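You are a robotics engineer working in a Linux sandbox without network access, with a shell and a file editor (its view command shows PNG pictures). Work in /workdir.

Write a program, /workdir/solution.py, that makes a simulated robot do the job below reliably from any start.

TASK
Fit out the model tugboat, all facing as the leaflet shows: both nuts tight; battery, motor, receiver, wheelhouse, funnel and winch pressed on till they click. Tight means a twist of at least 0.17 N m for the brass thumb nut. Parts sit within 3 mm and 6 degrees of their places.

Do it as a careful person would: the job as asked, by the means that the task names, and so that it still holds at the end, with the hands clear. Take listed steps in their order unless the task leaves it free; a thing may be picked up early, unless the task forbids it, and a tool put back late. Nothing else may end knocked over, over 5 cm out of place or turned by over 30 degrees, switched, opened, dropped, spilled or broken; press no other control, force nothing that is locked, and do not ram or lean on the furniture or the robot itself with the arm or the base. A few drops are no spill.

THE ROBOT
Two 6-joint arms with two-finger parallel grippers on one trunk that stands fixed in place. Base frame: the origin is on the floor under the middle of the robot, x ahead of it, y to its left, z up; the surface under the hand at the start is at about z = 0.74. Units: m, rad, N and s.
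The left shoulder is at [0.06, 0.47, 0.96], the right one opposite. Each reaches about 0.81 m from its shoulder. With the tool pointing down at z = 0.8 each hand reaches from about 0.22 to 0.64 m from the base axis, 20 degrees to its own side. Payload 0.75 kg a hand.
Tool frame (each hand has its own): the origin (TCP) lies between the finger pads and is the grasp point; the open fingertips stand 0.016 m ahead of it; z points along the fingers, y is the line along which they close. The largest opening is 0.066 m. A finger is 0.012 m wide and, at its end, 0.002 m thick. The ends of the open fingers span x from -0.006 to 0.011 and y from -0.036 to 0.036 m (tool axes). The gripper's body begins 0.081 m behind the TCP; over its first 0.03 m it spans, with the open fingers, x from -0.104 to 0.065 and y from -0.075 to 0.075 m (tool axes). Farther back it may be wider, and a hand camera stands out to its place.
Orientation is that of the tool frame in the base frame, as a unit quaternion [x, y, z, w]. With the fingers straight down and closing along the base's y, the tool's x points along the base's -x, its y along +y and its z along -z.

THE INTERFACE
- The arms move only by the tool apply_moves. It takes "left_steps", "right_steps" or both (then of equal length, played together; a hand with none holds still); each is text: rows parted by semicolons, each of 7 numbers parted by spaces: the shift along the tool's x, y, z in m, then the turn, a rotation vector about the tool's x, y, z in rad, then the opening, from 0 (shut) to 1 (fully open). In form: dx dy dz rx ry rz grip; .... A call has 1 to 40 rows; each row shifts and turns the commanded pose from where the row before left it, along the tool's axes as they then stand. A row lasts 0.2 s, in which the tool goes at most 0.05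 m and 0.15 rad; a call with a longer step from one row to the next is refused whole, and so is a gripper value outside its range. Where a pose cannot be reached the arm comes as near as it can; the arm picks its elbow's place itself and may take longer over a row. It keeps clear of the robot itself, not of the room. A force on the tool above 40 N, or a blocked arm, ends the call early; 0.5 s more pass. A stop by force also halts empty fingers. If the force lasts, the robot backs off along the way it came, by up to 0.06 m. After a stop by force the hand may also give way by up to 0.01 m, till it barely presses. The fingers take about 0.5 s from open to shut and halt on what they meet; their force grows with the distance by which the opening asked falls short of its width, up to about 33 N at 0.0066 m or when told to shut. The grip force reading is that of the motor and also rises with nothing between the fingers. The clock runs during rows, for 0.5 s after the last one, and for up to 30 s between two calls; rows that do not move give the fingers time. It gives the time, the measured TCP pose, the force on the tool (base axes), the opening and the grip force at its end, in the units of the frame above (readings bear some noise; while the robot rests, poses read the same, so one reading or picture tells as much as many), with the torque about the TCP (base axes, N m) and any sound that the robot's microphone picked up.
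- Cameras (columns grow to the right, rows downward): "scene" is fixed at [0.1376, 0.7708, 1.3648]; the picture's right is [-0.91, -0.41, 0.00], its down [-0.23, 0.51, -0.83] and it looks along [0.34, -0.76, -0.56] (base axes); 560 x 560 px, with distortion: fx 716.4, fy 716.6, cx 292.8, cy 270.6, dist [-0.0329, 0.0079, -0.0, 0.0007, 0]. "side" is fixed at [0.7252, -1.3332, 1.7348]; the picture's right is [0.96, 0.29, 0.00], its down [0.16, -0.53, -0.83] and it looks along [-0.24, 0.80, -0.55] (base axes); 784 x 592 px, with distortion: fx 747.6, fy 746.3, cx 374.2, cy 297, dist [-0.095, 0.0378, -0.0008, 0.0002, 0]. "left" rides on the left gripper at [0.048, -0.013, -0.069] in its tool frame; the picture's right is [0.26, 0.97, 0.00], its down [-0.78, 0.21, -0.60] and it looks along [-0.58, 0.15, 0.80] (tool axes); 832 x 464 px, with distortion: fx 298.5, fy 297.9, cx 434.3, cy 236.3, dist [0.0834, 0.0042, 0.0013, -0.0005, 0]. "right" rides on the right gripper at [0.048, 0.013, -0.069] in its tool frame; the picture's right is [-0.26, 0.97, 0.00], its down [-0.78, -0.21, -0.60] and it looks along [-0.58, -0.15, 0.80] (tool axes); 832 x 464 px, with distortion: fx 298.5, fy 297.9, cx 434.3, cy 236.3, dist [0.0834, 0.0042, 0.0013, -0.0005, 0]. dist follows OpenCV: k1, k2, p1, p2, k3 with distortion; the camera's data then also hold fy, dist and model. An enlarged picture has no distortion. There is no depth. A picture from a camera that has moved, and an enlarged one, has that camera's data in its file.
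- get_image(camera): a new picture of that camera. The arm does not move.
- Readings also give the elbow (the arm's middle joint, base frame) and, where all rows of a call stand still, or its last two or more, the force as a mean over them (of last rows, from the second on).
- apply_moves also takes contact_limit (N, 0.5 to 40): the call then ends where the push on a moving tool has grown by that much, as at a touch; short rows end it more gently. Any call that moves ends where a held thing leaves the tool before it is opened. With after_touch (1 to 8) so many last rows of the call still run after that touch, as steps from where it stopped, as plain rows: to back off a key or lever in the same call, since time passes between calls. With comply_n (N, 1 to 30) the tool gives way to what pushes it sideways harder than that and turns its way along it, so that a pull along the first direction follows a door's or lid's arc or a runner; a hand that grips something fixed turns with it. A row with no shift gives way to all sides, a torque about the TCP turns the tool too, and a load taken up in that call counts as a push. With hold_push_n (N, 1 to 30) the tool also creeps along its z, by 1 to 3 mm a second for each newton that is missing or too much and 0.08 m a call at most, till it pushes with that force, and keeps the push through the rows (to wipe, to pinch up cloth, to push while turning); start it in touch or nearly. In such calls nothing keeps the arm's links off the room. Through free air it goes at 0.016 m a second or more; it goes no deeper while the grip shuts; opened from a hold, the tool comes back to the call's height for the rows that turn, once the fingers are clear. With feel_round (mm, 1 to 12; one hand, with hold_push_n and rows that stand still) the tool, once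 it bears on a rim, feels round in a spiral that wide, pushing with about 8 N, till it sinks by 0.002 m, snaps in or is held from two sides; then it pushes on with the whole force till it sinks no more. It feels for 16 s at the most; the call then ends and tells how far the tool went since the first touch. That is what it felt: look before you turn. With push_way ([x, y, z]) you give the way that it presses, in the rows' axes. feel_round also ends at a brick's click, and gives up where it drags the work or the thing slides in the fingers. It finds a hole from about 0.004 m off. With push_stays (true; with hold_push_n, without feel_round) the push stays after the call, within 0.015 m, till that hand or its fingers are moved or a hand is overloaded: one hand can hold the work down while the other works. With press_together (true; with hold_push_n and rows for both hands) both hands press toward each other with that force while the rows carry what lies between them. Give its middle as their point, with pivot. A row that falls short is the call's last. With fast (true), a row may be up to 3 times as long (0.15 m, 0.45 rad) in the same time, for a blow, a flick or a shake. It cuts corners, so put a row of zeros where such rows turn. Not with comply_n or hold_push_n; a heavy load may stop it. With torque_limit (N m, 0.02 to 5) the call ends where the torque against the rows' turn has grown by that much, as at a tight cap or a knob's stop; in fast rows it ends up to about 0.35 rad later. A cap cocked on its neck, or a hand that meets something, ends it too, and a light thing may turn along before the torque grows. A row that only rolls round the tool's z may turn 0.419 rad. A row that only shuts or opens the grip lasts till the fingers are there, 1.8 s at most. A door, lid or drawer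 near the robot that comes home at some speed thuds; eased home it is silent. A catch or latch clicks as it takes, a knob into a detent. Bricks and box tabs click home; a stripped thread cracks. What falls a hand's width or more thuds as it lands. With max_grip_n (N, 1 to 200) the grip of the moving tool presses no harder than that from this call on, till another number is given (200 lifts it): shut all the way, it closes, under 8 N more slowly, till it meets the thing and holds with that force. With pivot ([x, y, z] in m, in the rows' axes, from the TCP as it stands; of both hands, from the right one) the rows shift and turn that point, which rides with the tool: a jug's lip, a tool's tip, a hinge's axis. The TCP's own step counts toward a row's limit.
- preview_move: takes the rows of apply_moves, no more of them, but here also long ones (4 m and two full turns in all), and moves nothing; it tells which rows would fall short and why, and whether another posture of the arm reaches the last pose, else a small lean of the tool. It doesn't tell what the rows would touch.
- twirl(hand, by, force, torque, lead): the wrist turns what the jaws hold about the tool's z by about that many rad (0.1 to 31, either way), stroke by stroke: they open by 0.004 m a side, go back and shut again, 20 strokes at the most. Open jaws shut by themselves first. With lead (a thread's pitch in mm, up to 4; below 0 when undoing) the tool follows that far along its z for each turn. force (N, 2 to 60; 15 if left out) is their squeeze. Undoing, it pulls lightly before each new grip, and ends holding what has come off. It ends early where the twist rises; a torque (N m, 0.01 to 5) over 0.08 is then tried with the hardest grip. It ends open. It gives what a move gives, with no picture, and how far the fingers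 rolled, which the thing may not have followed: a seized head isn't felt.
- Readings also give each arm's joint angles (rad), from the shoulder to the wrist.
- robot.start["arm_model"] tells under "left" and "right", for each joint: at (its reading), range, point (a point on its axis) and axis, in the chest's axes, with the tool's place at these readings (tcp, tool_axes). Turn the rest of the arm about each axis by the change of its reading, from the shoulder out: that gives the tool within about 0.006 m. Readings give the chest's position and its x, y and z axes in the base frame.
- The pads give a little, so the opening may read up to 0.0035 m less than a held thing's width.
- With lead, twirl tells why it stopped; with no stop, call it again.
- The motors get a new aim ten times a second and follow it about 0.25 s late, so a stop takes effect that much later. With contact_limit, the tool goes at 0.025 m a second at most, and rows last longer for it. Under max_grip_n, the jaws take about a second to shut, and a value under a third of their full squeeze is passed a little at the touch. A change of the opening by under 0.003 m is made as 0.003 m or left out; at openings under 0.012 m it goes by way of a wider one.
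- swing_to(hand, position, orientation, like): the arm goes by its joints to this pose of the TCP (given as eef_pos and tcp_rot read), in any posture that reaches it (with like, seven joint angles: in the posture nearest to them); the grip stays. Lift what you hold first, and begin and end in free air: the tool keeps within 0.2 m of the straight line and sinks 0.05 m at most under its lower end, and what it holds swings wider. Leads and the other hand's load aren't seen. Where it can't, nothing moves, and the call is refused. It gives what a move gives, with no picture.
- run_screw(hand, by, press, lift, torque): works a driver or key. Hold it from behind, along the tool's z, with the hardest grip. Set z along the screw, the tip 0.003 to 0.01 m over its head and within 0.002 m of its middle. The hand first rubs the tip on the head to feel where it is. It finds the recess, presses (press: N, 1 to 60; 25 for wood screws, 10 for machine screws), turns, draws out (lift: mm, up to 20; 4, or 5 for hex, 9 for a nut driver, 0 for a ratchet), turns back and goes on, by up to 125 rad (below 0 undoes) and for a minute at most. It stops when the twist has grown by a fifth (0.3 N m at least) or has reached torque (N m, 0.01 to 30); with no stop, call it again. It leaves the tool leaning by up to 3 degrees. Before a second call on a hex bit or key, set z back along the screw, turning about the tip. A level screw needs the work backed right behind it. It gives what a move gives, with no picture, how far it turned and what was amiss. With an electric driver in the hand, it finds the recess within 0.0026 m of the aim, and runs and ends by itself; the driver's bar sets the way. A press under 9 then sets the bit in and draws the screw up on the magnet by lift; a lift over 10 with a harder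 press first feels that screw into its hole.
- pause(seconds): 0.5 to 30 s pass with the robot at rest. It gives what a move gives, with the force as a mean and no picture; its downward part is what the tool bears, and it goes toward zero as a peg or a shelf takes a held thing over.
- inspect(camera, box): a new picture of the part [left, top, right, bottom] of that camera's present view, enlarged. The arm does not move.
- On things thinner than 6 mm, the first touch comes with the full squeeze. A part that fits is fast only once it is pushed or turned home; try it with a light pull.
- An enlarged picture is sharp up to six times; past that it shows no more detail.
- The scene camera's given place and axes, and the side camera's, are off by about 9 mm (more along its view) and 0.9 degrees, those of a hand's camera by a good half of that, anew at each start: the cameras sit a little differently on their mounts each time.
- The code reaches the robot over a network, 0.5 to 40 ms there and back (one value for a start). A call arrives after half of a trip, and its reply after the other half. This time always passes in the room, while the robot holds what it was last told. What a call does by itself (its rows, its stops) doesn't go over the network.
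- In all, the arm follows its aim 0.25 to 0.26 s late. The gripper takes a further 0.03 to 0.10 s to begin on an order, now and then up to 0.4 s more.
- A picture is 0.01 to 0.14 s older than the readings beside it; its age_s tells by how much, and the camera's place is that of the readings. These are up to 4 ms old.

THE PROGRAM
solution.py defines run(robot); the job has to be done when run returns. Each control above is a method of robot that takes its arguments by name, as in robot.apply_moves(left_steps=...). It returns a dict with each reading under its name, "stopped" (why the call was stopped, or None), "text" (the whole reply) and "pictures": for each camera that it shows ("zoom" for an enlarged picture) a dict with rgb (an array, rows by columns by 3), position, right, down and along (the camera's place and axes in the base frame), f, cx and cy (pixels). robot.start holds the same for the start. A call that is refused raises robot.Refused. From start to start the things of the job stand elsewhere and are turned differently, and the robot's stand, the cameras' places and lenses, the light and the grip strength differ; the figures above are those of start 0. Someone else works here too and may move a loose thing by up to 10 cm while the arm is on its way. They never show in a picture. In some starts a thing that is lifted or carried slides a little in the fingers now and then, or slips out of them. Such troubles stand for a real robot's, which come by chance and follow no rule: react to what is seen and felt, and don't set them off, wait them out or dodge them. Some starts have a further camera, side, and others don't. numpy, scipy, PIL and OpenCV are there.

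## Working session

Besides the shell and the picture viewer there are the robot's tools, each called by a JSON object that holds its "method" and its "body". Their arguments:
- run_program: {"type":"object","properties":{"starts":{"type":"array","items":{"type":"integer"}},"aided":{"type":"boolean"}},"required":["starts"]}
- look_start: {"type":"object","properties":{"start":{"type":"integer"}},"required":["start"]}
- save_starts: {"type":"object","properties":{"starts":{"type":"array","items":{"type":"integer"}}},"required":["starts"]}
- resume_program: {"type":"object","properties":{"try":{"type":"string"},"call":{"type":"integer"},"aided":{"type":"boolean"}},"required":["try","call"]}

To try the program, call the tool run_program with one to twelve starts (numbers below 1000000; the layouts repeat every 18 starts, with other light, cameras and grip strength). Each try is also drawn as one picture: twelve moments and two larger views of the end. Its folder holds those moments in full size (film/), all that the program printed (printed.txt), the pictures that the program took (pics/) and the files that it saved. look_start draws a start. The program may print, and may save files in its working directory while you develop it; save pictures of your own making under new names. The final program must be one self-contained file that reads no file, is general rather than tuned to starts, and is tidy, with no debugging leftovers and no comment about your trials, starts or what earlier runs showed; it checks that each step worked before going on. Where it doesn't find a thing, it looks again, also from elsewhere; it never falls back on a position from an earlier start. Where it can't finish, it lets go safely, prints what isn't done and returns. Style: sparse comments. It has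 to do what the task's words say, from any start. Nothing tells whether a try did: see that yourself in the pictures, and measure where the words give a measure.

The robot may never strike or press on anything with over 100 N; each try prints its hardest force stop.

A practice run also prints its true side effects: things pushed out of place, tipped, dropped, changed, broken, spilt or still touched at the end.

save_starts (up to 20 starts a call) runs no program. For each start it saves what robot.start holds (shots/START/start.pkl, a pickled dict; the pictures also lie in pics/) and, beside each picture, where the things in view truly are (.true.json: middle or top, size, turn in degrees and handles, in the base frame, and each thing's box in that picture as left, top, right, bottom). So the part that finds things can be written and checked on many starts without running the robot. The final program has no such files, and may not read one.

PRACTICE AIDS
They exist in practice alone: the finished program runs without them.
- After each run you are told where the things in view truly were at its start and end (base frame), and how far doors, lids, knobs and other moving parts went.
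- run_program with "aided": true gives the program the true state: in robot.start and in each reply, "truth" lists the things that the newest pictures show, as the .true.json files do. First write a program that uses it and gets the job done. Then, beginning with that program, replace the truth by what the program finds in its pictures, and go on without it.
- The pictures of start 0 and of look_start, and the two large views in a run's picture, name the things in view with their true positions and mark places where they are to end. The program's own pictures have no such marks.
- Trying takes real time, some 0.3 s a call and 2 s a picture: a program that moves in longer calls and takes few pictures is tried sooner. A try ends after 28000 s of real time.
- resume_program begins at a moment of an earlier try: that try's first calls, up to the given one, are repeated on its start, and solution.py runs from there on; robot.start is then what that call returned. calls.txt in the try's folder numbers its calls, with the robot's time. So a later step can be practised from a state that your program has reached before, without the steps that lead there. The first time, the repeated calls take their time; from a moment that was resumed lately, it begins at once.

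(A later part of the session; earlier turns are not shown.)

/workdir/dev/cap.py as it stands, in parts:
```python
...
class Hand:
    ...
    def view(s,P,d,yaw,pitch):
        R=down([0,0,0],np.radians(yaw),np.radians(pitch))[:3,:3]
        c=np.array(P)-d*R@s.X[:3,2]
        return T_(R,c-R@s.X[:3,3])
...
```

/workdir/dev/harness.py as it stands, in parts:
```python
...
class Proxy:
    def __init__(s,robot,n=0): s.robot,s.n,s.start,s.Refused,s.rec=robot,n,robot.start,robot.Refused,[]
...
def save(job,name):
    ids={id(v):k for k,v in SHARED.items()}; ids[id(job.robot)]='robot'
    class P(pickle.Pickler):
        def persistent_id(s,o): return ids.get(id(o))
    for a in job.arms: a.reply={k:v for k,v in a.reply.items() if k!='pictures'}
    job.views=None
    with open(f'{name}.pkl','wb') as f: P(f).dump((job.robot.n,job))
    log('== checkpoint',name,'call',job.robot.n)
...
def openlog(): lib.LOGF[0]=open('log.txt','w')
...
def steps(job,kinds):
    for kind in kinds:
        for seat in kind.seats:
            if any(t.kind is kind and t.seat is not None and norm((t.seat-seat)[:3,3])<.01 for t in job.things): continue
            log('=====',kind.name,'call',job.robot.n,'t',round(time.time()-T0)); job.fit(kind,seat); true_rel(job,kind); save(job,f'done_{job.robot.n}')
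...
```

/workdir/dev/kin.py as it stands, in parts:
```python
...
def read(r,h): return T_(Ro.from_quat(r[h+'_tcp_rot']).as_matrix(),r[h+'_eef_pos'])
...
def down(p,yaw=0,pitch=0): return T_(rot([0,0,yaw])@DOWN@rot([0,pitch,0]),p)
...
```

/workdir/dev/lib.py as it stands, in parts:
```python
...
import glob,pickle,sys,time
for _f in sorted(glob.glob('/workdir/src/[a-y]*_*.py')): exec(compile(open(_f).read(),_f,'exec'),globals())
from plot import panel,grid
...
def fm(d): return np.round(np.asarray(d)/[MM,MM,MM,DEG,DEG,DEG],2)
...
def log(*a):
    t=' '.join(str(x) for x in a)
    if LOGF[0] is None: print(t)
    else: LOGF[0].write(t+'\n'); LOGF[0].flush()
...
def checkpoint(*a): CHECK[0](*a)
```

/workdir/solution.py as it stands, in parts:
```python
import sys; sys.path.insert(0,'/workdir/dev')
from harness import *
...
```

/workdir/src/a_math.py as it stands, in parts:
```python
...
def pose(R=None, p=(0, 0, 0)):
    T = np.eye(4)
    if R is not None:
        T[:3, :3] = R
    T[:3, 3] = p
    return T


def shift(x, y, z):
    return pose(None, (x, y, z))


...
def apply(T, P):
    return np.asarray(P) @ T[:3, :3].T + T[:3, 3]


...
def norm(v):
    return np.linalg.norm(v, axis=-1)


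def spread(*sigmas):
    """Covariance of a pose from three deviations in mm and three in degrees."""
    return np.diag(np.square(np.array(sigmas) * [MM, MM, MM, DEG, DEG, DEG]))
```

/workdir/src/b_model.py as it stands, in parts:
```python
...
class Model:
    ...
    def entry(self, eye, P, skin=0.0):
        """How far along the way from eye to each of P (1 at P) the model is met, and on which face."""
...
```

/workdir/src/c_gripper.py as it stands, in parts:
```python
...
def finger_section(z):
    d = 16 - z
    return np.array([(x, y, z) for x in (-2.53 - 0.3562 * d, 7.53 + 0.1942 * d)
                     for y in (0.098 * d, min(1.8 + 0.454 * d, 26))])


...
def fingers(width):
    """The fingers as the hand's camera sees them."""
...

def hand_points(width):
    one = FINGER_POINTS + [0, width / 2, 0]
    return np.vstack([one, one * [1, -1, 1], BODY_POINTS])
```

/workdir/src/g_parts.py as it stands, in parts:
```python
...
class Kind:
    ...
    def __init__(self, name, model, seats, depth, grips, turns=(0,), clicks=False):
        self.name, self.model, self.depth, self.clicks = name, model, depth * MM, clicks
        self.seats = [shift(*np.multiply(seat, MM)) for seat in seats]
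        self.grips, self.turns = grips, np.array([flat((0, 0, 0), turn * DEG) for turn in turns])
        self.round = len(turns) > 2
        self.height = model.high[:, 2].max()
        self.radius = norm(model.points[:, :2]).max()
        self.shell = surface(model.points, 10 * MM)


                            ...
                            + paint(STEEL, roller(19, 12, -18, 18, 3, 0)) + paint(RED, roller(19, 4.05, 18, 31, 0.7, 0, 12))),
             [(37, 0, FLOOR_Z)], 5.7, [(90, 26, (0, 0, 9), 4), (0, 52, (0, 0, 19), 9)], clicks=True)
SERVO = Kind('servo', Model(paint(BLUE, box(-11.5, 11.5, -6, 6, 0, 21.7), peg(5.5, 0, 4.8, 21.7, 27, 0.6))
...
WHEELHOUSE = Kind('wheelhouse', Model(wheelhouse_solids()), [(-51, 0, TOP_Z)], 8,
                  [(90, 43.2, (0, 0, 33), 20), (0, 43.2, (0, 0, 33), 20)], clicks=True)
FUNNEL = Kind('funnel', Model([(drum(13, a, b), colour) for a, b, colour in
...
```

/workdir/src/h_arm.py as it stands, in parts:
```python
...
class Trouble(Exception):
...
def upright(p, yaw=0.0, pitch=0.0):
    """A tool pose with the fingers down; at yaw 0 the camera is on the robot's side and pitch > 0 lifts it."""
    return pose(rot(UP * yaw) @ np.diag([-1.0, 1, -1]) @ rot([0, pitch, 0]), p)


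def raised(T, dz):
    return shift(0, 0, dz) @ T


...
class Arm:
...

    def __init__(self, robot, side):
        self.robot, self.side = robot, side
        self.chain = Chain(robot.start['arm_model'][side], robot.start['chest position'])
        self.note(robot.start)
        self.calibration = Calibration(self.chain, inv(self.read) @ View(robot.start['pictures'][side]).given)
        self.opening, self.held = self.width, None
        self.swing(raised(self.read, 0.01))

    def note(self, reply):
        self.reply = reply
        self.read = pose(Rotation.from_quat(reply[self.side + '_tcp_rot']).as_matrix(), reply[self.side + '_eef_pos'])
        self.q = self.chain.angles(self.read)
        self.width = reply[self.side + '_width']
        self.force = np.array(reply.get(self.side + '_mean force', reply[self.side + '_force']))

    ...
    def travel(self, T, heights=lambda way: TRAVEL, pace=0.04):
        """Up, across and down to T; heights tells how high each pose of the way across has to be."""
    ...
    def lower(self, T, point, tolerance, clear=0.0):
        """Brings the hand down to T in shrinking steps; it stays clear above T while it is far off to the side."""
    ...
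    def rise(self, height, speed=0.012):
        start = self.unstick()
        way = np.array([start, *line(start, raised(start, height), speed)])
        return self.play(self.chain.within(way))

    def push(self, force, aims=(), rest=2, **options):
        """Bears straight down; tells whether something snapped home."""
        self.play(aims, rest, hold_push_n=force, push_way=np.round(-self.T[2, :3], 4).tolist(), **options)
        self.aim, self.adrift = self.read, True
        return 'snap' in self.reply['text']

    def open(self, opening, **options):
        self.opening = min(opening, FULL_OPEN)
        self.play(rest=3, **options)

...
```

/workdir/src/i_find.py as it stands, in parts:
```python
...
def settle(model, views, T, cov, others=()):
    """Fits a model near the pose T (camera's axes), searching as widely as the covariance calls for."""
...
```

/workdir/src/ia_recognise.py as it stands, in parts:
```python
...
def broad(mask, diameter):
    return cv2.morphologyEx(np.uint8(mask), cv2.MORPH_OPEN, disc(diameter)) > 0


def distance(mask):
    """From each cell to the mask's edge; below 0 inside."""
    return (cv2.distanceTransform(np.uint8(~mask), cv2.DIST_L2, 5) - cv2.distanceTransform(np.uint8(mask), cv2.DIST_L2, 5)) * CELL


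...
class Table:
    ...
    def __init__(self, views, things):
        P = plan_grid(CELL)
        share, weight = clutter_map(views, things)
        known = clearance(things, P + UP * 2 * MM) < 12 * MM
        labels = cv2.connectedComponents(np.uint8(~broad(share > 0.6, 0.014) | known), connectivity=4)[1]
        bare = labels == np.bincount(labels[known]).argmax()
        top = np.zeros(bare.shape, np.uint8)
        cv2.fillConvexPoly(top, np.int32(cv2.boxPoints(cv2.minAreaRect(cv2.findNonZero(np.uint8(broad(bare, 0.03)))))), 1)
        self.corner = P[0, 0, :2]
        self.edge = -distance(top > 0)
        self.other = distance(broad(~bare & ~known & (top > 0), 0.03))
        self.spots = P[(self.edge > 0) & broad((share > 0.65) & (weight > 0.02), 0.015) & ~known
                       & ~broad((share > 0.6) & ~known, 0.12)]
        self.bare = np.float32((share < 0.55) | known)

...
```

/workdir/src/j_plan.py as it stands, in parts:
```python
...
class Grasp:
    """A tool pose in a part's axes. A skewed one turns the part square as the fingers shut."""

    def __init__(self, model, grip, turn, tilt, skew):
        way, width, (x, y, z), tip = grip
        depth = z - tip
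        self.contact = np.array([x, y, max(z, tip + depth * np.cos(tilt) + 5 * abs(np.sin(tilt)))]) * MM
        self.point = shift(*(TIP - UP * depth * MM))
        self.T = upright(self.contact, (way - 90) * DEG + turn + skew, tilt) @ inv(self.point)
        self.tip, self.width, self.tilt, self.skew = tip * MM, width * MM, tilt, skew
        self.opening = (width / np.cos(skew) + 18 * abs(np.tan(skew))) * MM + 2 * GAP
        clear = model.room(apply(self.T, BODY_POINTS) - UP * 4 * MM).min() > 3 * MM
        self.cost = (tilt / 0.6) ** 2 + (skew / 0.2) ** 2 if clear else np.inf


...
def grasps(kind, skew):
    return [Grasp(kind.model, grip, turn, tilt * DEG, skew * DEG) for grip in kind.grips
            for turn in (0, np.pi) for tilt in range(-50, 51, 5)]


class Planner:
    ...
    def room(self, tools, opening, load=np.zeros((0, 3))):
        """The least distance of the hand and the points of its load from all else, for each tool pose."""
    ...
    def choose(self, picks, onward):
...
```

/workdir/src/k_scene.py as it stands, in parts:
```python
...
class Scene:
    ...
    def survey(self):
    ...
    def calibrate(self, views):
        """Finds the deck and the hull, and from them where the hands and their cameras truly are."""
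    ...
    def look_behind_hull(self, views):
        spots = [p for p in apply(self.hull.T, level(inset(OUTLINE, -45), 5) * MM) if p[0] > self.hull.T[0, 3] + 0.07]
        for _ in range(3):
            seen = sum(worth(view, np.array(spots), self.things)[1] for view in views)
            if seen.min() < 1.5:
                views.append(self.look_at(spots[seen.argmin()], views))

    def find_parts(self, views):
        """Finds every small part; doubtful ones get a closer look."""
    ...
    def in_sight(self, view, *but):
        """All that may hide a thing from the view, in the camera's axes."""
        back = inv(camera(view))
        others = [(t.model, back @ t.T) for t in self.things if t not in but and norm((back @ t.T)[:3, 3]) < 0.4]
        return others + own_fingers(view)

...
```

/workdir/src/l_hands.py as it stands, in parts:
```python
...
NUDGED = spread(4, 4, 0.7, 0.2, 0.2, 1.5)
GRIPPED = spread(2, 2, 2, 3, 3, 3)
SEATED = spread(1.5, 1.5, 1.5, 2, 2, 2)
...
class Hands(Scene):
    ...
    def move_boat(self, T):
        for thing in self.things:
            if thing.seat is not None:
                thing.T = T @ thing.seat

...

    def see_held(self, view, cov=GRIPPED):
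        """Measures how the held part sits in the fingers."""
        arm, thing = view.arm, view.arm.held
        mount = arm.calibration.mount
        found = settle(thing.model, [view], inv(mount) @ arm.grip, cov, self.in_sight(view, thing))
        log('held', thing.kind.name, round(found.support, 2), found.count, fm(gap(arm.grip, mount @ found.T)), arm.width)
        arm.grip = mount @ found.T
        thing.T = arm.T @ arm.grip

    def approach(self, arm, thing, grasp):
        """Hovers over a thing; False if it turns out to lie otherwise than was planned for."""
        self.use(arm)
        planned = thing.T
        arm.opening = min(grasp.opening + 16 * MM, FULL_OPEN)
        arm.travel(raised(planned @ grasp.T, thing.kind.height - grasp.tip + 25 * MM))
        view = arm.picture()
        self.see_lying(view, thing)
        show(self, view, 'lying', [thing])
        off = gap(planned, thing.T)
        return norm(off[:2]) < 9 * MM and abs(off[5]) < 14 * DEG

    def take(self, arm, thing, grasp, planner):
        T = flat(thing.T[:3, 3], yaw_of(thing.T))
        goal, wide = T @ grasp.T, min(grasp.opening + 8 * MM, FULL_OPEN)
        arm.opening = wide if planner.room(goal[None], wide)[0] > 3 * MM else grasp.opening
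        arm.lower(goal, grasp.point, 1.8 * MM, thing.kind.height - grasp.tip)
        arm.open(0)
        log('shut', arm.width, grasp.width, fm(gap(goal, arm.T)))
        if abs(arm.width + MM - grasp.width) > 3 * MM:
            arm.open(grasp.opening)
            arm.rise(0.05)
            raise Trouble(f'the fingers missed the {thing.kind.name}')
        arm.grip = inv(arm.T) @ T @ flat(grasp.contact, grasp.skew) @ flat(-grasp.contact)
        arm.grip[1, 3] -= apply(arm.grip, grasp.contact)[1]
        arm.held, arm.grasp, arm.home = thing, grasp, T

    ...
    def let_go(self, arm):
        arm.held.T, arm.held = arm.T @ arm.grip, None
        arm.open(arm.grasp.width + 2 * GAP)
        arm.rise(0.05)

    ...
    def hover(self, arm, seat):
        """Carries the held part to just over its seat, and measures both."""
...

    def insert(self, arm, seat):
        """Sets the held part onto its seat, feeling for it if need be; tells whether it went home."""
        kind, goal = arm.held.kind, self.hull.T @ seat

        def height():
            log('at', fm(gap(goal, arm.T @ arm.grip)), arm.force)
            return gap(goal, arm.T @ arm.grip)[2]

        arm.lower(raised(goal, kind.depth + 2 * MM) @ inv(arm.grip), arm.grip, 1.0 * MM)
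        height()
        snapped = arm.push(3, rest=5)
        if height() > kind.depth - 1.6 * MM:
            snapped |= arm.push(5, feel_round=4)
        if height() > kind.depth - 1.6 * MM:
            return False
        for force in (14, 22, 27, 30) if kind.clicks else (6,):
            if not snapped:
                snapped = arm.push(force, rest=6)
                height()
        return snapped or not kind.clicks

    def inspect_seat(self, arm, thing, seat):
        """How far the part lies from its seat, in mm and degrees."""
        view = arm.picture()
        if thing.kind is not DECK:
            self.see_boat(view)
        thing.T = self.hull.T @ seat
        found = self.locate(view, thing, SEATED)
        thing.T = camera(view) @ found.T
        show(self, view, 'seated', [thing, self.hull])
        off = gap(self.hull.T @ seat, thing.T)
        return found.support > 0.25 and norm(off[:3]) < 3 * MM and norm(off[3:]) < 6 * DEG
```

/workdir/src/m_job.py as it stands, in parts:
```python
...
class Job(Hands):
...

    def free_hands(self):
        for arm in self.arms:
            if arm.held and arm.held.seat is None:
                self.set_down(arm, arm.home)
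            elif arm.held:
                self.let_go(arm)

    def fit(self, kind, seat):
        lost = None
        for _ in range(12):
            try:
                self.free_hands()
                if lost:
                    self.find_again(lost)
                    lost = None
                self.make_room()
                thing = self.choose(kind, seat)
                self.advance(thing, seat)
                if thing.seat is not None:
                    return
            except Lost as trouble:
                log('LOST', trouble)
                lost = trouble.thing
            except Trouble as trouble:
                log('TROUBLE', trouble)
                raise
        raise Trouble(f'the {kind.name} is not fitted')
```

View /workdir/v/a.png

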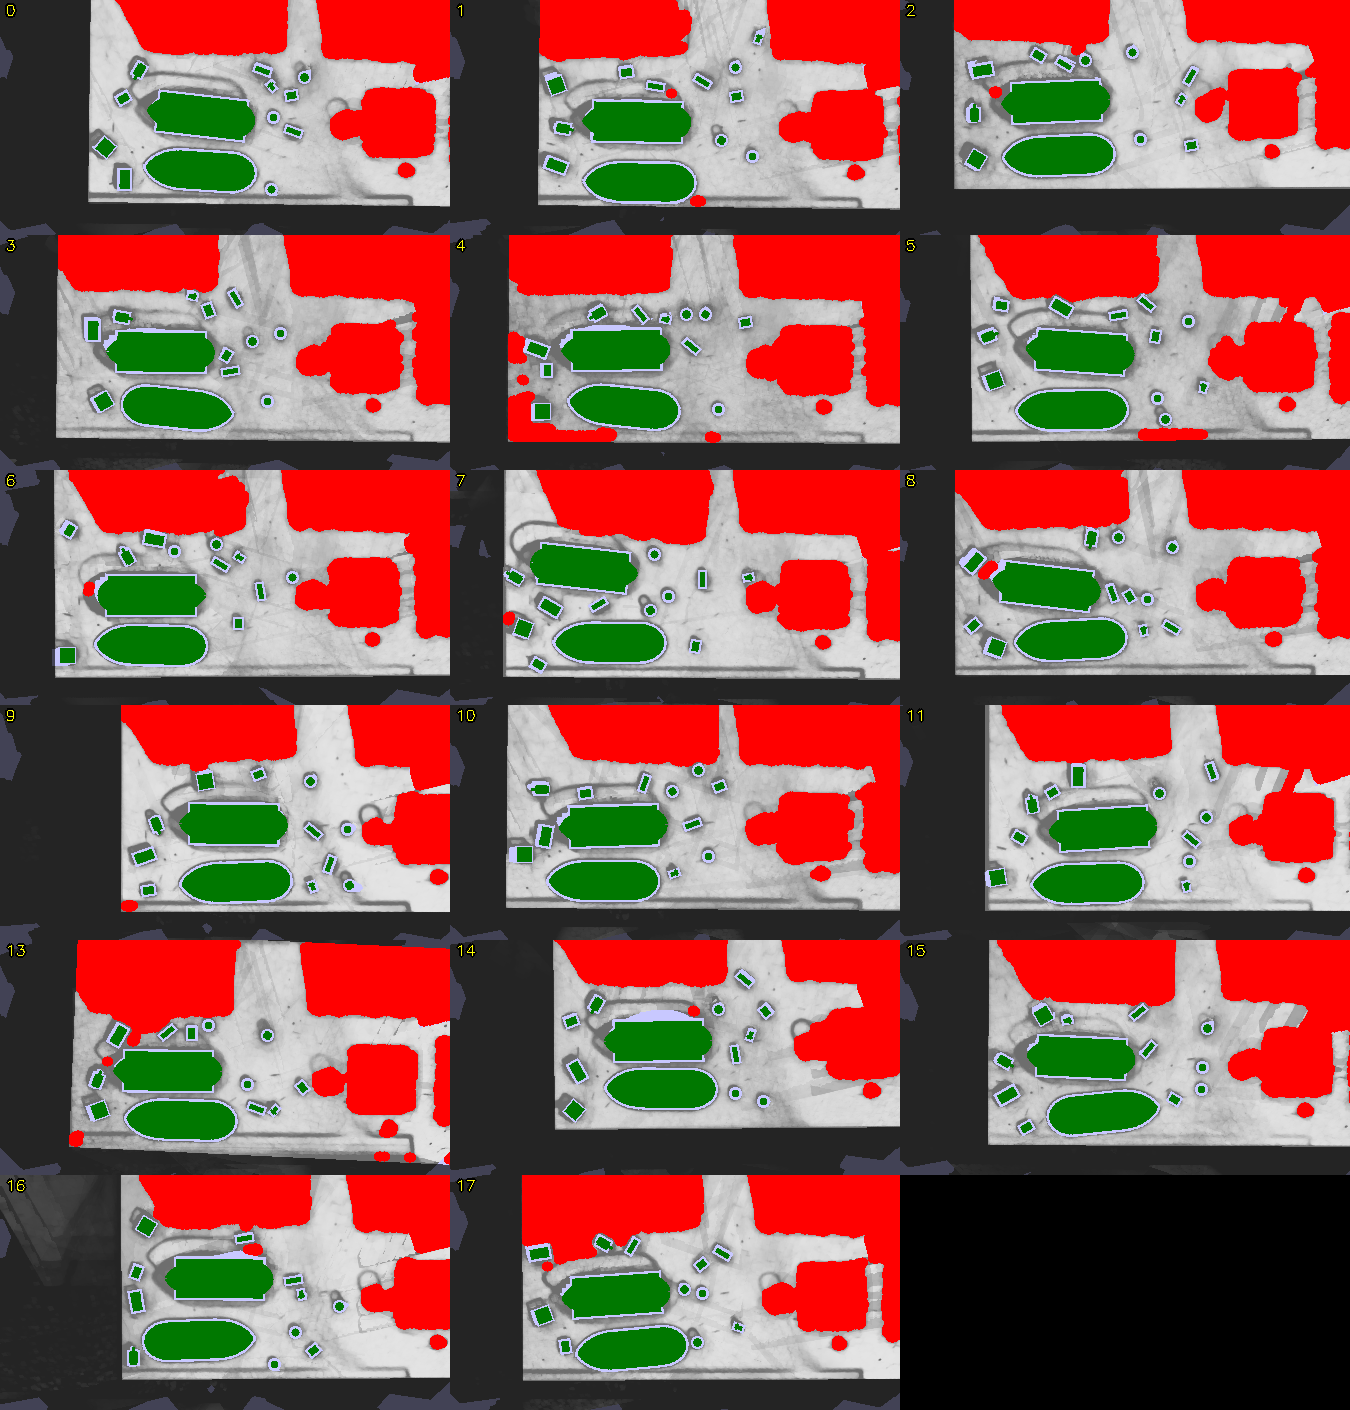

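```bash
cd /workdir; cat > dev/ed.py <<'E'
def sub(f,a,b):
    f='/workdir/src/'+f+'.py' if '/' not in f else f
    s=open(f).read(); assert s.count(a)==1,(f,s.count(a),a); open(f,'w').write(s.replace(a,b))
def cut(f,a,b,new):
    f='/workdir/src/'+f+'.py' if '/' not in f else f
    s=open(f).read(); assert s.count(a)==1,(f,s.count(a),a); i=s.index(a); j=s.index(b,i+len(a)) if b else len(s); open(f,'w').write(s[:i]+new+s[j:])
E
cat > /tmp/e.py <<'E'
import sys; sys.path.insert(0,'/workdir/dev')
from ed import *
sub('ia_recognise',"        self.other = distance(broad(~bare & ~known & (top > 0), 0.03))\n",
"""        apart = (distance(known) > 0.035) & (self.edge > 0.045)
        self.other = distance(broad(~bare & ~known & (top > 0), 0.075) | broad(~bare & apart, 0.03))
""")
sub('g_parts',"(0, 52, (0, 0, 19), 9)","(0, 50, (5, 0, 19), 9)")
sub('g_parts',"[(90, 43.2, (0, 0, 33), 20), (0, 43.2, (0, 0, 33), 20)]","[(90, 41, (0, 0, 33), 20), (0, 41, (0, 0, 33), 20)]")
sub('c_gripper','''def hand_points(width):''','''PAD_POINTS = np.array([(x, 0, z) for z in np.arange(16, -40, -2.0)
                       for x in np.linspace(*finger_section(z)[[0, 2], 0] + [-1.5, 1.5], 9)]) * MM


def span(model, T):
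    """The opening at which the fingers of a tool at T meet a model."""
    slant = 0.098 * (TIP[2] - PAD_POINTS[:, 2])
    return sum((100 * (1 - model.entry(apply(T, (0, side * 100, 0)), apply(T, PAD_POINTS))[0]) - slant).max() for side in (1, -1))


def hand_points(width):''')
cut('j_plan',"        self.T = upright(self.contact","        self.tip, self.width",
'''        self.T, square = (upright(self.contact, (way - 90) * DEG + turn + s, tilt) @ inv(self.point) for s in (skew, 0))
''')
sub('j_plan',"        self.cost = (tilt / 0.6) ** 2 + (skew / 0.2) ** 2 if clear else np.inf","        fits = abs(span(model, square) - self.width) < 2 * MM\n        self.cost = (tilt / 0.6) ** 2 + (skew / 0.2) ** 2 if clear and fits else np.inf")
sub('h_arm',"        self.reply = reply\n","        self.reply = reply\n        self.snapped |= 'snap' in reply['text']\n")
sub('h_arm',"    def __init__(self, robot, side):","    held, snapped = None, False\n\n    def __init__(self, robot, side):")
sub('h_arm',"self.opening, self.held = self.width, None","self.opening = self.width")
sub('h_arm','''        """Bears straight down; tells whether something snapped home."""
''','''        """Bears straight down."""
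''')
sub('h_arm',"        return 'snap' in self.reply['text']\n","")
sub('l_hands',"GRIPPED = spread(2, 2, 2, 3, 3, 3)","GRIPPED = spread(0.7, 0.7, 0.2, 0.6, 0.6, 1)\nSLID = spread(3, 3, 3, 5, 5, 5)")
cut('l_hands',"    def see_held(self","    def approach",'''    def see_held(self, view):
        """Measures how the held part sits in the fingers."""
        arm, thing = view.arm, view.arm.held
        mount = arm.calibration.mount
        firm, slid = (settle(thing.model, [view], inv(mount) @ grip, cov, self.in_sight(view, thing))
                      for grip, cov in ((arm.first_grip, GRIPPED), (arm.grip, SLID)))
        log('held', thing.kind.name, round(firm.support, 2), firm.count, fm(gap(arm.first_grip, mount @ firm.T)), 'slid', round(slid.support, 2), slid.count, fm(gap(arm.first_grip, mount @ slid.T)))
        arm.grip = mount @ firm.T
        if slid.support > firm.support + 0.07:
            arm.grip = arm.first_grip = mount @ slid.T
        thing.T = arm.T @ arm.grip

''')
sub('l_hands',"arm.held, arm.grasp, arm.home = thing, grasp, T","arm.held, arm.grasp, arm.home, arm.first_grip = thing, grasp, T, arm.grip")
cut('l_hands',"    def insert(self","    def inspect_seat",'''    def insert(self, arm, seat):
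        """Sets the held part onto its seat, feeling for it if need be; tells whether it sank in."""
        kind, goal = arm.held.kind, self.hull.T @ seat

        def on_rim():
            log('at', fm(gap(goal, arm.held.T)), arm.force)
            return gap(goal, arm.held.T)[2] > kind.depth - 1.4 * MM and not arm.snapped

        arm.snapped = False
        arm.lower(raised(goal, kind.depth + 2 * MM) @ inv(arm.grip), arm.grip, 0.6 * MM)
        on_rim()
        arm.push(3, rest=5)
        if on_rim():
            arm.push(5, feel_round=4)
        return not on_rim()

    def press(self, arm, forces=(14, 22, 27)):
        for force in forces:
            if not arm.snapped:
                arm.push(force, rest=6)
                log('pressed', force, np.round(arm.T[:3, 3] / MM, 1), arm.force)

    def press_from_above(self, arm, thing, R):
        """Presses a part home with the shut fingertips of a tool turned as R."""
        goal = pose(R, apply(thing.T, thing.kind.crown)) @ shift(*-TIP)
        arm.opening = 0
        arm.travel(raised(goal, 0.025), lambda way: 0)
        arm.lower(raised(goal, 3 * MM), shift(*TIP), 1.5 * MM)
        self.press(arm, (4, 14, 22, 27, 30))
        arm.opening = 0.03
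        arm.rise(0.05)

''')
cut('m_job',"        for _ in range(3):\n            self.hover","    def free_hands",'''        for _ in range(4):
            self.hover(arm, seat)
            checkpoint(self, 'over', thing, seat, arm)
            if self.insert(arm, seat):
                return self.fasten(arm, thing, seat)
            arm.rise(0.04)

    def fasten(self, arm, thing, seat):
        R = arm.T[:3, :3]
        self.press(arm, (14, 22, 27) if thing.kind.clicks else (6,))
        self.let_go(arm)
        placed = self.inspect_seat(arm, thing, seat)
        if thing.kind.clicks and not arm.snapped:
            self.press_from_above(arm, thing, R)
            placed = self.inspect_seat(arm, thing, seat) and arm.snapped
        if not placed:
            raise Trouble('not placed')
        thing.seat = seat
        self.move_boat(self.hull.T)

''')
sub('g_parts',"        self.radius = norm(","        self.crown = UP * 200 * (1 - model.entry(UP * 200, np.zeros((1, 3)))[0])\n        self.radius = norm(")
sub('m_job',"        lost = None\n        for _ in range(12):","        thing, lost = self.choose(kind, seat), None\n        for _ in range(12):")
sub('m_job',"                thing = self.choose(kind, seat)\n                self.advance","                self.advance")
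E
python3 /tmp/e.py; python3 - <<'E'
import sys; sys.path.insert(0,'/workdir/dev')
from harness import *
for k in (HULL,*KINDS):
    G=grasps(k,0); print(k.name,k.crown*1e3)
    for i in range(0,min(len(G),84),21): print('   ',G[i].width*1e3,' '.join('%.0f%s'%(span(k.model,g.T)*1e3,'' if np.isfinite(g.cost) else 'x') for g in G[i:i+21]))
E
```

```text
hull [ 0.  0. 38.]
    5.0 111x 111x 110x 110x 110x 110x 110x 110x 110x 109x 109x 109x 109x 110x 110x 110x 110x 110x 110x 111x 111x
    5.0 111x 111x 110x 110x 110x 110x 110x 110x 110x 109x 109x 109x 109x 110x 110x 110x 110x 110x 110x 111x 111x
    5.0 111x 111x 110x 110x 110x 110x 110x 110x 110x 109x 109x 109x 109x 110x 110x 110x 110x 110x 110x 111x 111x
    5.0 111x 111x 110x 110x 110x 110x 110x 110x 110x 109x 109x 109x 109x 110x 110x 110x 110x 110x 110x 111x 111x
ballast bar [ 0.  0. 16.]
    44.0 44 44 44 44 44 44 44 44 44 44 44 44 44 44 44 44 44 44 44 44 44
    44.0 44 44 44 44 44 44 44 44 44 44 44 44 44 44 44 44 44 44 44 44 44
    14.0 14 14 14 14 14 14 14 14 14 14 14 14 14 14 14 14 14 14 14 14 14
    14.0 14 14 14 14 14 14 14 14 14 14 14 14 14 14 14 14 14 14 14 14 14
battery [ 0.   0.  28.2]
    30.0 30 30 30 30 30 30 30 30 30 30 30 30 30 30 30 30 30 30 30 30 30
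    30.0 30 30 30 30 30 30 30 30 30 30 30 30 30 30 30 30 30 30 30 30 30
    56.0 56 56 56 56 56 56 56 56 56 56 56 56 56 56 56 56 56 56 56 56 56
    56.0 56 56 56 56 56 56 56 56 56 56 56 56 56 56 56 56 56 56 56 56 56
motor [ 0.  0. 31.]
    26.000000000000004 26 26 26 26 26 26 26 26 26 26 26 26 26 26 26 26 26 26 26 26 26
    26.000000000000004 26 26 26 26 26 26 26 26 26 26 26 26 26 26 26 26 26 26 26 26 26
    50.0 51 51 51 51 51 51 51 51 51 51 51 51 51 51 51 51 51 51 51 51 51
    50.0 51 51 51 51 51 51 51 51 51 51 51 51 51 51 51 51 51 51 51 51 51
servo [ 0.   0.  21.7]
    23.0 23 23 23 23 23 23 23 23 23 23 23 23 23 23 23 23 23 23 23 23 23
    23.0 23 23 23 23 23 23 23 23 23 23 23 23 23 23 23 23 23 23 23 23 23
    12.0 12 12 12 12 12 12 12 12 17x 17x 16x 16x 16x 16x 16x 16x 16x 16x 16x 16x 16x
    12.0 16x 16x 16x 16x 16x 16x 16x 16x 16x 16x 16x 12 12 12 12 12 12 12 12 12 12
receiver [ 0.  0. 16.]
    32.0 32 32 32 32 32 32 32 32 32 32 32 32 32 32 32 32 32 32 32 32 32
    32.0 32 32 32 32 32 32 32 32 32 32 32 32 32 32 32 32 32 32 32 32 32
    22.0 22 22 22 22 22 22 22 22 22 22 22 22 22 22 22 22 22 22 22 22 22
    22.0 22 22 22 22 22 22 22 22 22 22 22 22 22 22 22 22 22 22 22 22 22
deck [ 0.  0. 29.]
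    44.0 113x 113x 113x 113x 113x 113x 113x 113x 113x 113x 113x 113x 113x 113x 113x 113x 113x 113x 113x 113x 113x
    44.0 113x 113x 113x 113x 113x 113x 113x 113x 113x 113x 113x 113x 113x 113x 113x 113x 113x 113x 113x 113x 113x
thumb nut [ 0.    0.   16.02]
    25.0 25 25 25 25 25 25 25 25 25 25 25 25 25 25 25 25 25 25 25 25 25
    25.0 25 25 25 25 25 25 25 25 25 25 25 25 25 25 25 25 25 25 25 25 25
wheelhouse [ 0.  0. 35.]
    41.0 42 42 42 42 42 42 42 41 41 41 39 41 41 41 41 42 42 42 42 42 42
    41.0 42 42 42 42 42 42 42 41 41 41 39 41 41 41 41 42 42 42 42 42 42
    41.0 42 42 42 42 42 42 42 41 41 41 39 41 41 41 41 42 42 42 42 42 42
    41.0 42 42 42 42 42 42 42 41 41 41 39 41 41 41 41 42 42 42 42 42 42
funnel [ 0.  0. 42.]
    26.000000000000004 26 26 26 26 26 26 26 26 26 26 26 26 26 26 26 26 26 26 26 26 26
    26.000000000000004 26 26 26 26 26 26 26 26 26 26 26 26 26 26 26 26 26 26 26 26 26
winch [ 0.   0.  22.8]
    28.0 28 28 28 28 28 28 28 28 28 28 28 28 28 28 28 28 28 28 28 28 28
    28.0 28 28 28 28 28 28 28 28 28 28 28 28 28 28 28 28 28 28 28 28 28
    20.0 20 20 20 20 20 20 20 20 20 20 20 20 20 20 20 20 20 20 20 20 20
    20.0 20 20 20 20 20 20 20 20 20 20 20 20 20 20 20 20 20 20 20 20 20
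```

```bash
cd /workdir; cat > /tmp/e.py <<'E'
import sys; sys.path.insert(0,'/workdir/dev')
from ed import *
sub('j_plan',"    def __init__(self, model, grip, turn, tilt, skew):","    def __init__(self, kind, grip, turn, tilt, skew):")
sub('j_plan',"clear = model.room(","clear = kind.model.room(")
sub('j_plan',"fits = abs(span(model, square) - self.width) < 2 * MM","fits = kind not in SMALL or abs(span(kind.model, square) - self.width) < 2.5 * MM")
sub('j_plan',"Grasp(kind.model, grip,","Grasp(kind, grip,")
E
python3 /tmp/e.py; cat > solution.py <<'E'
import sys; sys.path.insert(0,'/workdir/dev')
from harness import *
def run(robot):
    openlog(); job=Job(Proxy(robot)); views=job.survey(); job.calibrate(views); log('misfit',np.round(np.percentile([s.misfit for s in job.sightings],[50,80,100]),1)); job.find_parts(views); del views; save(job,'found')
    steps(job,KINDS[:6])
E
(for i in $(seq 100); do sleep 20; echo $(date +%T) $(ps -eo rss,pcpu,args | grep robot_link | grep -v grep | awk '{printf "%d/%s ", $1/1000,$2}'); done > v/mem.txt 2>&1 &)
```

```text
(no output)
```

{"method": "run_program", "body": {"starts": [0,3,5,9], "aided": true}}

```text
start 0: the program ran to its end; ended at 1012 s after 456 calls; force stops 0; side effects: none; picture: runs/024_start0/film.png
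truly, at the start (base frame, m): open tugboat hull middle [0.473, 0.038, 0.788], turned -96.0 degrees; green tugboat deck middle [0.31, 0.04, 0.754], turned -94.0 degrees; blue rudder servo middle [0.564, -0.173, 0.754], turned 40.0 degrees; ballast bar middle [0.611, -0.144, 0.748], turned -109.0 degrees; ballast bar middle [0.428, -0.24, 0.748], turned 72.0 degrees; yellow battery pack middle [0.283, 0.266, 0.754], turned 176.0 degrees; drive motor middle [0.604, 0.227, 0.755], turned 147.0 degrees; red radio receiver middle [0.525, 0.272, 0.748], turned 34.0 degrees; brass thumb nut middle [0.47, -0.18, 0.748], turned 79.0 degrees; brass thumb nut middle [0.254, -0.175, 0.748], turned 144.0 degrees; white wheelhouse middle [0.377, 0.324, 0.762], turned -44.0 degrees; orange funnel middle [0.591, -0.271, 0.761], turned 119.0 degrees; towing winch middle [0.536, -0.232, 0.753], turned 12.0 degrees; capstan drum middle [0.443, -0.39, 0.778], turned -90.0 degrees; planked capstan base middle [0.453, -0.55, 0.798], turned -90.0 degrees
truly, at the end (base frame, m): open tugboat hull middle [0.374, 0.046, 0.788], turned -94.0 degrees; green tugboat deck middle [0.374, 0.046, 0.836], turned -94.0 degrees; blue rudder servo middle [0.387, -0.055, 0.792], turned -94.0 degrees; ballast bar middle [0.409, 0.067, 0.786], turned -94.0 degrees; ballast bar middle [0.342, 0.072, 0.786], turned 86.0 degrees; yellow battery pack middle [0.377, 0.079, 0.793], turned -94.0 degrees; drive motor middle [0.37, -0.002, 0.793], turned -94.0 degrees; red radio receiver middle [0.381, 0.133, 0.786], turned 86.0 degrees; brass thumb nut middle [0.47, -0.18, 0.748], turned 79.0 degrees; brass thumb nut middle [0.254, -0.175, 0.748], turned 144.0 degrees; white wheelhouse middle [0.377,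 0.324, 0.762], turned -44.0 degrees; orange funnel middle [0.591, -0.271, 0.761], turned 119.0 degrees; towing winch middle [0.536, -0.232, 0.753], turned 12.0 degrees; brass crown nut middle [0.313, -0.58, 0.748], turned 90.0 degrees; capstan drum middle [0.443, -0.39, 0.778], turned -90.0 degrees; planked capstan base middle [0.453, -0.55, 0.798], turned -90.0 degrees

start 3: the program crashed; ended at 1050 s after 405 calls; force stops 1, the hardest at 40 N; side effects: none; picture: runs/024_start3/film.png
truly, at the start (base frame, m): open tugboat hull middle [0.468, 0.161, 0.788], turned -90.0 degrees; green tugboat deck middle [0.299, 0.108, 0.754], turned 85.0 degrees; blue rudder servo middle [0.638, 0.065, 0.754], turned -110.0 degrees; ballast bar middle [0.412, -0.048, 0.748], turned -86.0 degrees; ballast bar middle [0.632, -0.06, 0.748], turned 33.0 degrees; yellow battery pack middle [0.531, 0.362, 0.754], turned 7.0 degrees; drive motor middle [0.569, 0.27, 0.755], turned -96.0 degrees; red radio receiver middle [0.593, 0.02, 0.748], turned -72.0 degrees; brass thumb nut middle [0.527, -0.199, 0.748], turned -48.0 degrees; brass thumb nut middle [0.322, -0.16, 0.748], turned 84.0 degrees; white wheelhouse middle [0.319, 0.332, 0.762], turned -64.0 degrees; orange funnel middle [0.501, -0.112, 0.761], turned 6.0 degrees; towing winch middle [0.459, -0.038, 0.753], turned 62.0 degrees; capstan drum middle [0.443, -0.29, 0.778], turned -90.0 degrees; planked capstan base middle [0.453, -0.45, 0.798], turned -90.0 degrees; brass crown nut middle [0.313, -0.48, 0.748], turned 90.0 degrees
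truly, at the end (base frame, m): open tugboat hull middle [0.367, 0.167, 0.788], turned -88.0 degrees; green tugboat deck middle [0.25, 0.108, 0.754], turned 90.0 degrees; blue rudder servo middle [0.39, 0.068, 0.792], turned -88.0 degrees; ballast bar middle [0.333, 0.189, 0.786], turned -88.0 degrees; ballast bar middle [0.401, 0.191, 0.786], turned 92.0 degrees; yellow battery pack middle [0.366, 0.199, 0.793], turned -89.0 degrees; drive motor middle [0.369, 0.119, 0.793], turned -88.0 degrees; red radio receiver middle [0.328, 0.429, 0.751], turned 124.0 degrees; brass thumb nut middle [0.527, -0.199, 0.748], turned -48.0 degrees; brass thumb nut middle [0.322, -0.16, 0.748], turned 84.0 degrees; white wheelhouse middle [0.319, 0.332, 0.762], turned -64.0 degrees; orange funnel middle [0.501, -0.112, 0.761], turned 6.0 degrees; towing winch middle [0.459, -0.038, 0.753], turned 62.0 degrees; brass crown nut middle [0.313, -0.48, 0.748], turned 90.0 degrees; planked capstan base middle [0.453, -0.45, 0.798], turned -90.0 degrees; capstan bar middle [0.348, -0.675, 0.757], turned -88.0 degrees
Traceback (most recent call last):
  File "solution.py", line 5, in run
    steps(job,KINDS[:6])
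    ~~~~~^^^^^^^^^^^^^^^
  File "/workdir/dev/harness.py", line 68, in steps
    log('=====',kind.name,'call',job.robot.n,'t',round(time.time()-T0)); job.fit(kind,seat); true_rel(job,kind); save(job,f'done_{job.robot.n}')
                                                                         ~~~~~~~^^^^^^^^^^^
  File "/workdir/src/m_job.py", line 125, in fit
    raise Trouble(f'the {kind.name} is not fitted')
lib.Trouble: the receiver is not fitted

start 5: the program crashed; ended at 220 s after 98 calls; force stops 1, the hardest at 40 N; side effects: none; picture: runs/024_start5/film.png
truly, at the start (base frame, m): open tugboat hull middle [0.474, 0.096, 0.788], turned -94.0 degrees; green tugboat deck middle [0.299, 0.121, 0.754], turned -90.0 degrees; blue rudder servo middle [0.365, -0.274, 0.754], turned -8.0 degrees; ballast bar middle [0.617, -0.105, 0.748], turned 56.0 degrees; ballast bar middle [0.584, -0.02, 0.748], turned -73.0 degrees; yellow battery pack middle [0.607, 0.152, 0.754], turned -121.0 degrees; drive motor middle [0.524, 0.364, 0.755], turned -67.0 degrees; red radio receiver middle [0.615, 0.331, 0.748], turned -11.0 degrees; brass thumb nut middle [0.563, -0.231, 0.748], turned -55.0 degrees; brass thumb nut middle [0.335, -0.135, 0.748], turned -30.0 degrees; white wheelhouse middle [0.391, 0.352, 0.762], turned -69.0 degrees; orange funnel middle [0.269, -0.159, 0.761], turned 133.0 degrees; towing winch middle [0.518, -0.132, 0.753], turned 74.0 degrees; capstan drum middle [0.443, -0.34, 0.778], turned -90.0 degrees
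truly, at the end (base frame, m): open tugboat hull middle [0.386, 0.099, 0.788], turned -92.0 degrees; green tugboat deck middle [0.255, 0.123, 0.754], turned -89.0 degrees; blue rudder servo middle [0.365, -0.274, 0.754], turned -8.0 degrees; ballast bar middle [0.616, -0.104, 0.748], turned 59.0 degrees; ballast bar middle [0.584, -0.02, 0.748], turned -73.0 degrees; yellow battery pack middle [0.607, 0.152, 0.754], turned -121.0 degrees; drive motor middle [0.524, 0.364, 0.755], turned -67.0 degrees; red radio receiver middle [0.615, 0.331, 0.748], turned -11.0 degrees; brass thumb nut middle [0.563, -0.231, 0.748], turned -55.0 degrees; brass thumb nut middle [0.335, -0.135, 0.748], turned -30.0 degrees; white wheelhouse middle [0.391, 0.352, 0.762], turned -69.0 degrees; orange funnel middle [0.269, -0.159, 0.761], turned 133.0 degrees; towing winch middle [0.518, -0.132, 0.753], turned 74.0 degrees; tugboat leaflet middle [0.758, 0.087, 0.873], turned -87.0 degrees; capstan drum middle [0.443, -0.34, 0.778], turned -90.0 degrees; capstan leaflet middle [0.762, -0.5, 0.873], turned -90.0 degrees
Traceback (most recent call last):
  File "solution.py", line 5, in run
    steps(job,KINDS[:6])
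    ~~~~~^^^^^^^^^^^^^^^
  File "/workdir/dev/harness.py", line 68, in steps
    log('=====',kind.name,'call',job.robot.n,'t',round(time.time()-T0)); job.fit(kind,seat); true_rel(job,kind); save(job,f'done_{job.robot.n}')
                                                                         ~~~~~~~^^^^^^^^^^^
  File "/workdir/src/m_job.py", line 116, in fit
    self.advance(thing, seat)
    ~~~~~~~~~~~~^^^^^^^^^^^^^
  File "/workdir/src/m_job.py", line 74, in advance
    self.take(arm, thing, grasp, planner)
    ~~~~~~~~~^^^^^^^^^^^^^^^^^^^^^^^^^^^^
  File "/workdir/src/l_hands.py", line 120, in take
    raise Trouble(f'the fingers missed the {thing.kind.name}')
lib.Trouble: the fingers missed the ballast bar

start 9: the program ran to its end; ended at 542 s after 274 calls; force stops 1, the hardest at 40 N; side effects: none; picture: runs/024_start9/film.png
truly, at the start (base frame, m): open tugboat hull middle [0.47, -0.06, 0.788], turned -91.0 degrees; green tugboat deck middle [0.296, -0.069, 0.754], turned -88.0 degrees; blue rudder servo middle [0.283, -0.298, 0.754], turned 17.0 degrees; ballast bar middle [0.449, -0.301, 0.748], turned 49.0 degrees; ballast bar middle [0.349, -0.351, 0.748], turned 159.0 degrees; yellow battery pack middle [0.372, 0.206, 0.754], turned 106.0 degrees; drive motor middle [0.463, 0.168, 0.755], turned -158.0 degrees; red radio receiver middle [0.272, 0.192, 0.748], turned -170.0 degrees; brass thumb nut middle [0.454, -0.404, 0.748], turned 151.0 degrees; brass thumb nut middle [0.6, -0.292, 0.748], turned -151.0 degrees; white wheelhouse middle [0.598, 0.023, 0.762], turned -84.0 degrees; orange funnel middle [0.286, -0.411, 0.761], turned 67.0 degrees; towing winch middle [0.621, -0.137, 0.753], turned -159.0 degrees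; capstan drum middle [0.443, -0.49, 0.778], turned -90.0 degrees; planked capstan base middle [0.453, -0.65, 0.798], turned -90.0 degrees
truly, at the end (base frame, m): open tugboat hull middle [0.386, -0.069, 0.788], turned -92.0 degrees; green tugboat deck middle [0.387, -0.068, 0.836], turned -92.0 degrees; blue rudder servo middle [0.403, -0.169, 0.792], turned -92.0 degrees; ballast bar middle [0.421, -0.047, 0.786], turned 88.0 degrees; ballast bar middle [0.353, -0.044, 0.786], turned -92.0 degrees; yellow battery pack middle [0.387, -0.037, 0.793], turned -92.0 degrees; drive motor middle [0.385, -0.117, 0.793], turned -92.0 degrees; red radio receiver middle [0.389, 0.017, 0.786], turned 88.0 degrees; brass thumb nut middle [0.454, -0.404, 0.748], turned 151.0 degrees; brass thumb nut middle [0.6, -0.292, 0.748], turned -151.0 degrees; white wheelhouse middle [0.598, 0.023, 0.762], turned -84.0 degrees; orange funnel middle [0.286, -0.411, 0.761], turned 67.0 degrees; towing winch middle [0.621, -0.137, 0.753], turned -159.0 degrees; tugboat leaflet middle [0.772, -0.025, 0.873], turned -87.0 degrees; capstan drum middle [0.443, -0.49, 0.778], turned -90.0 degrees
```

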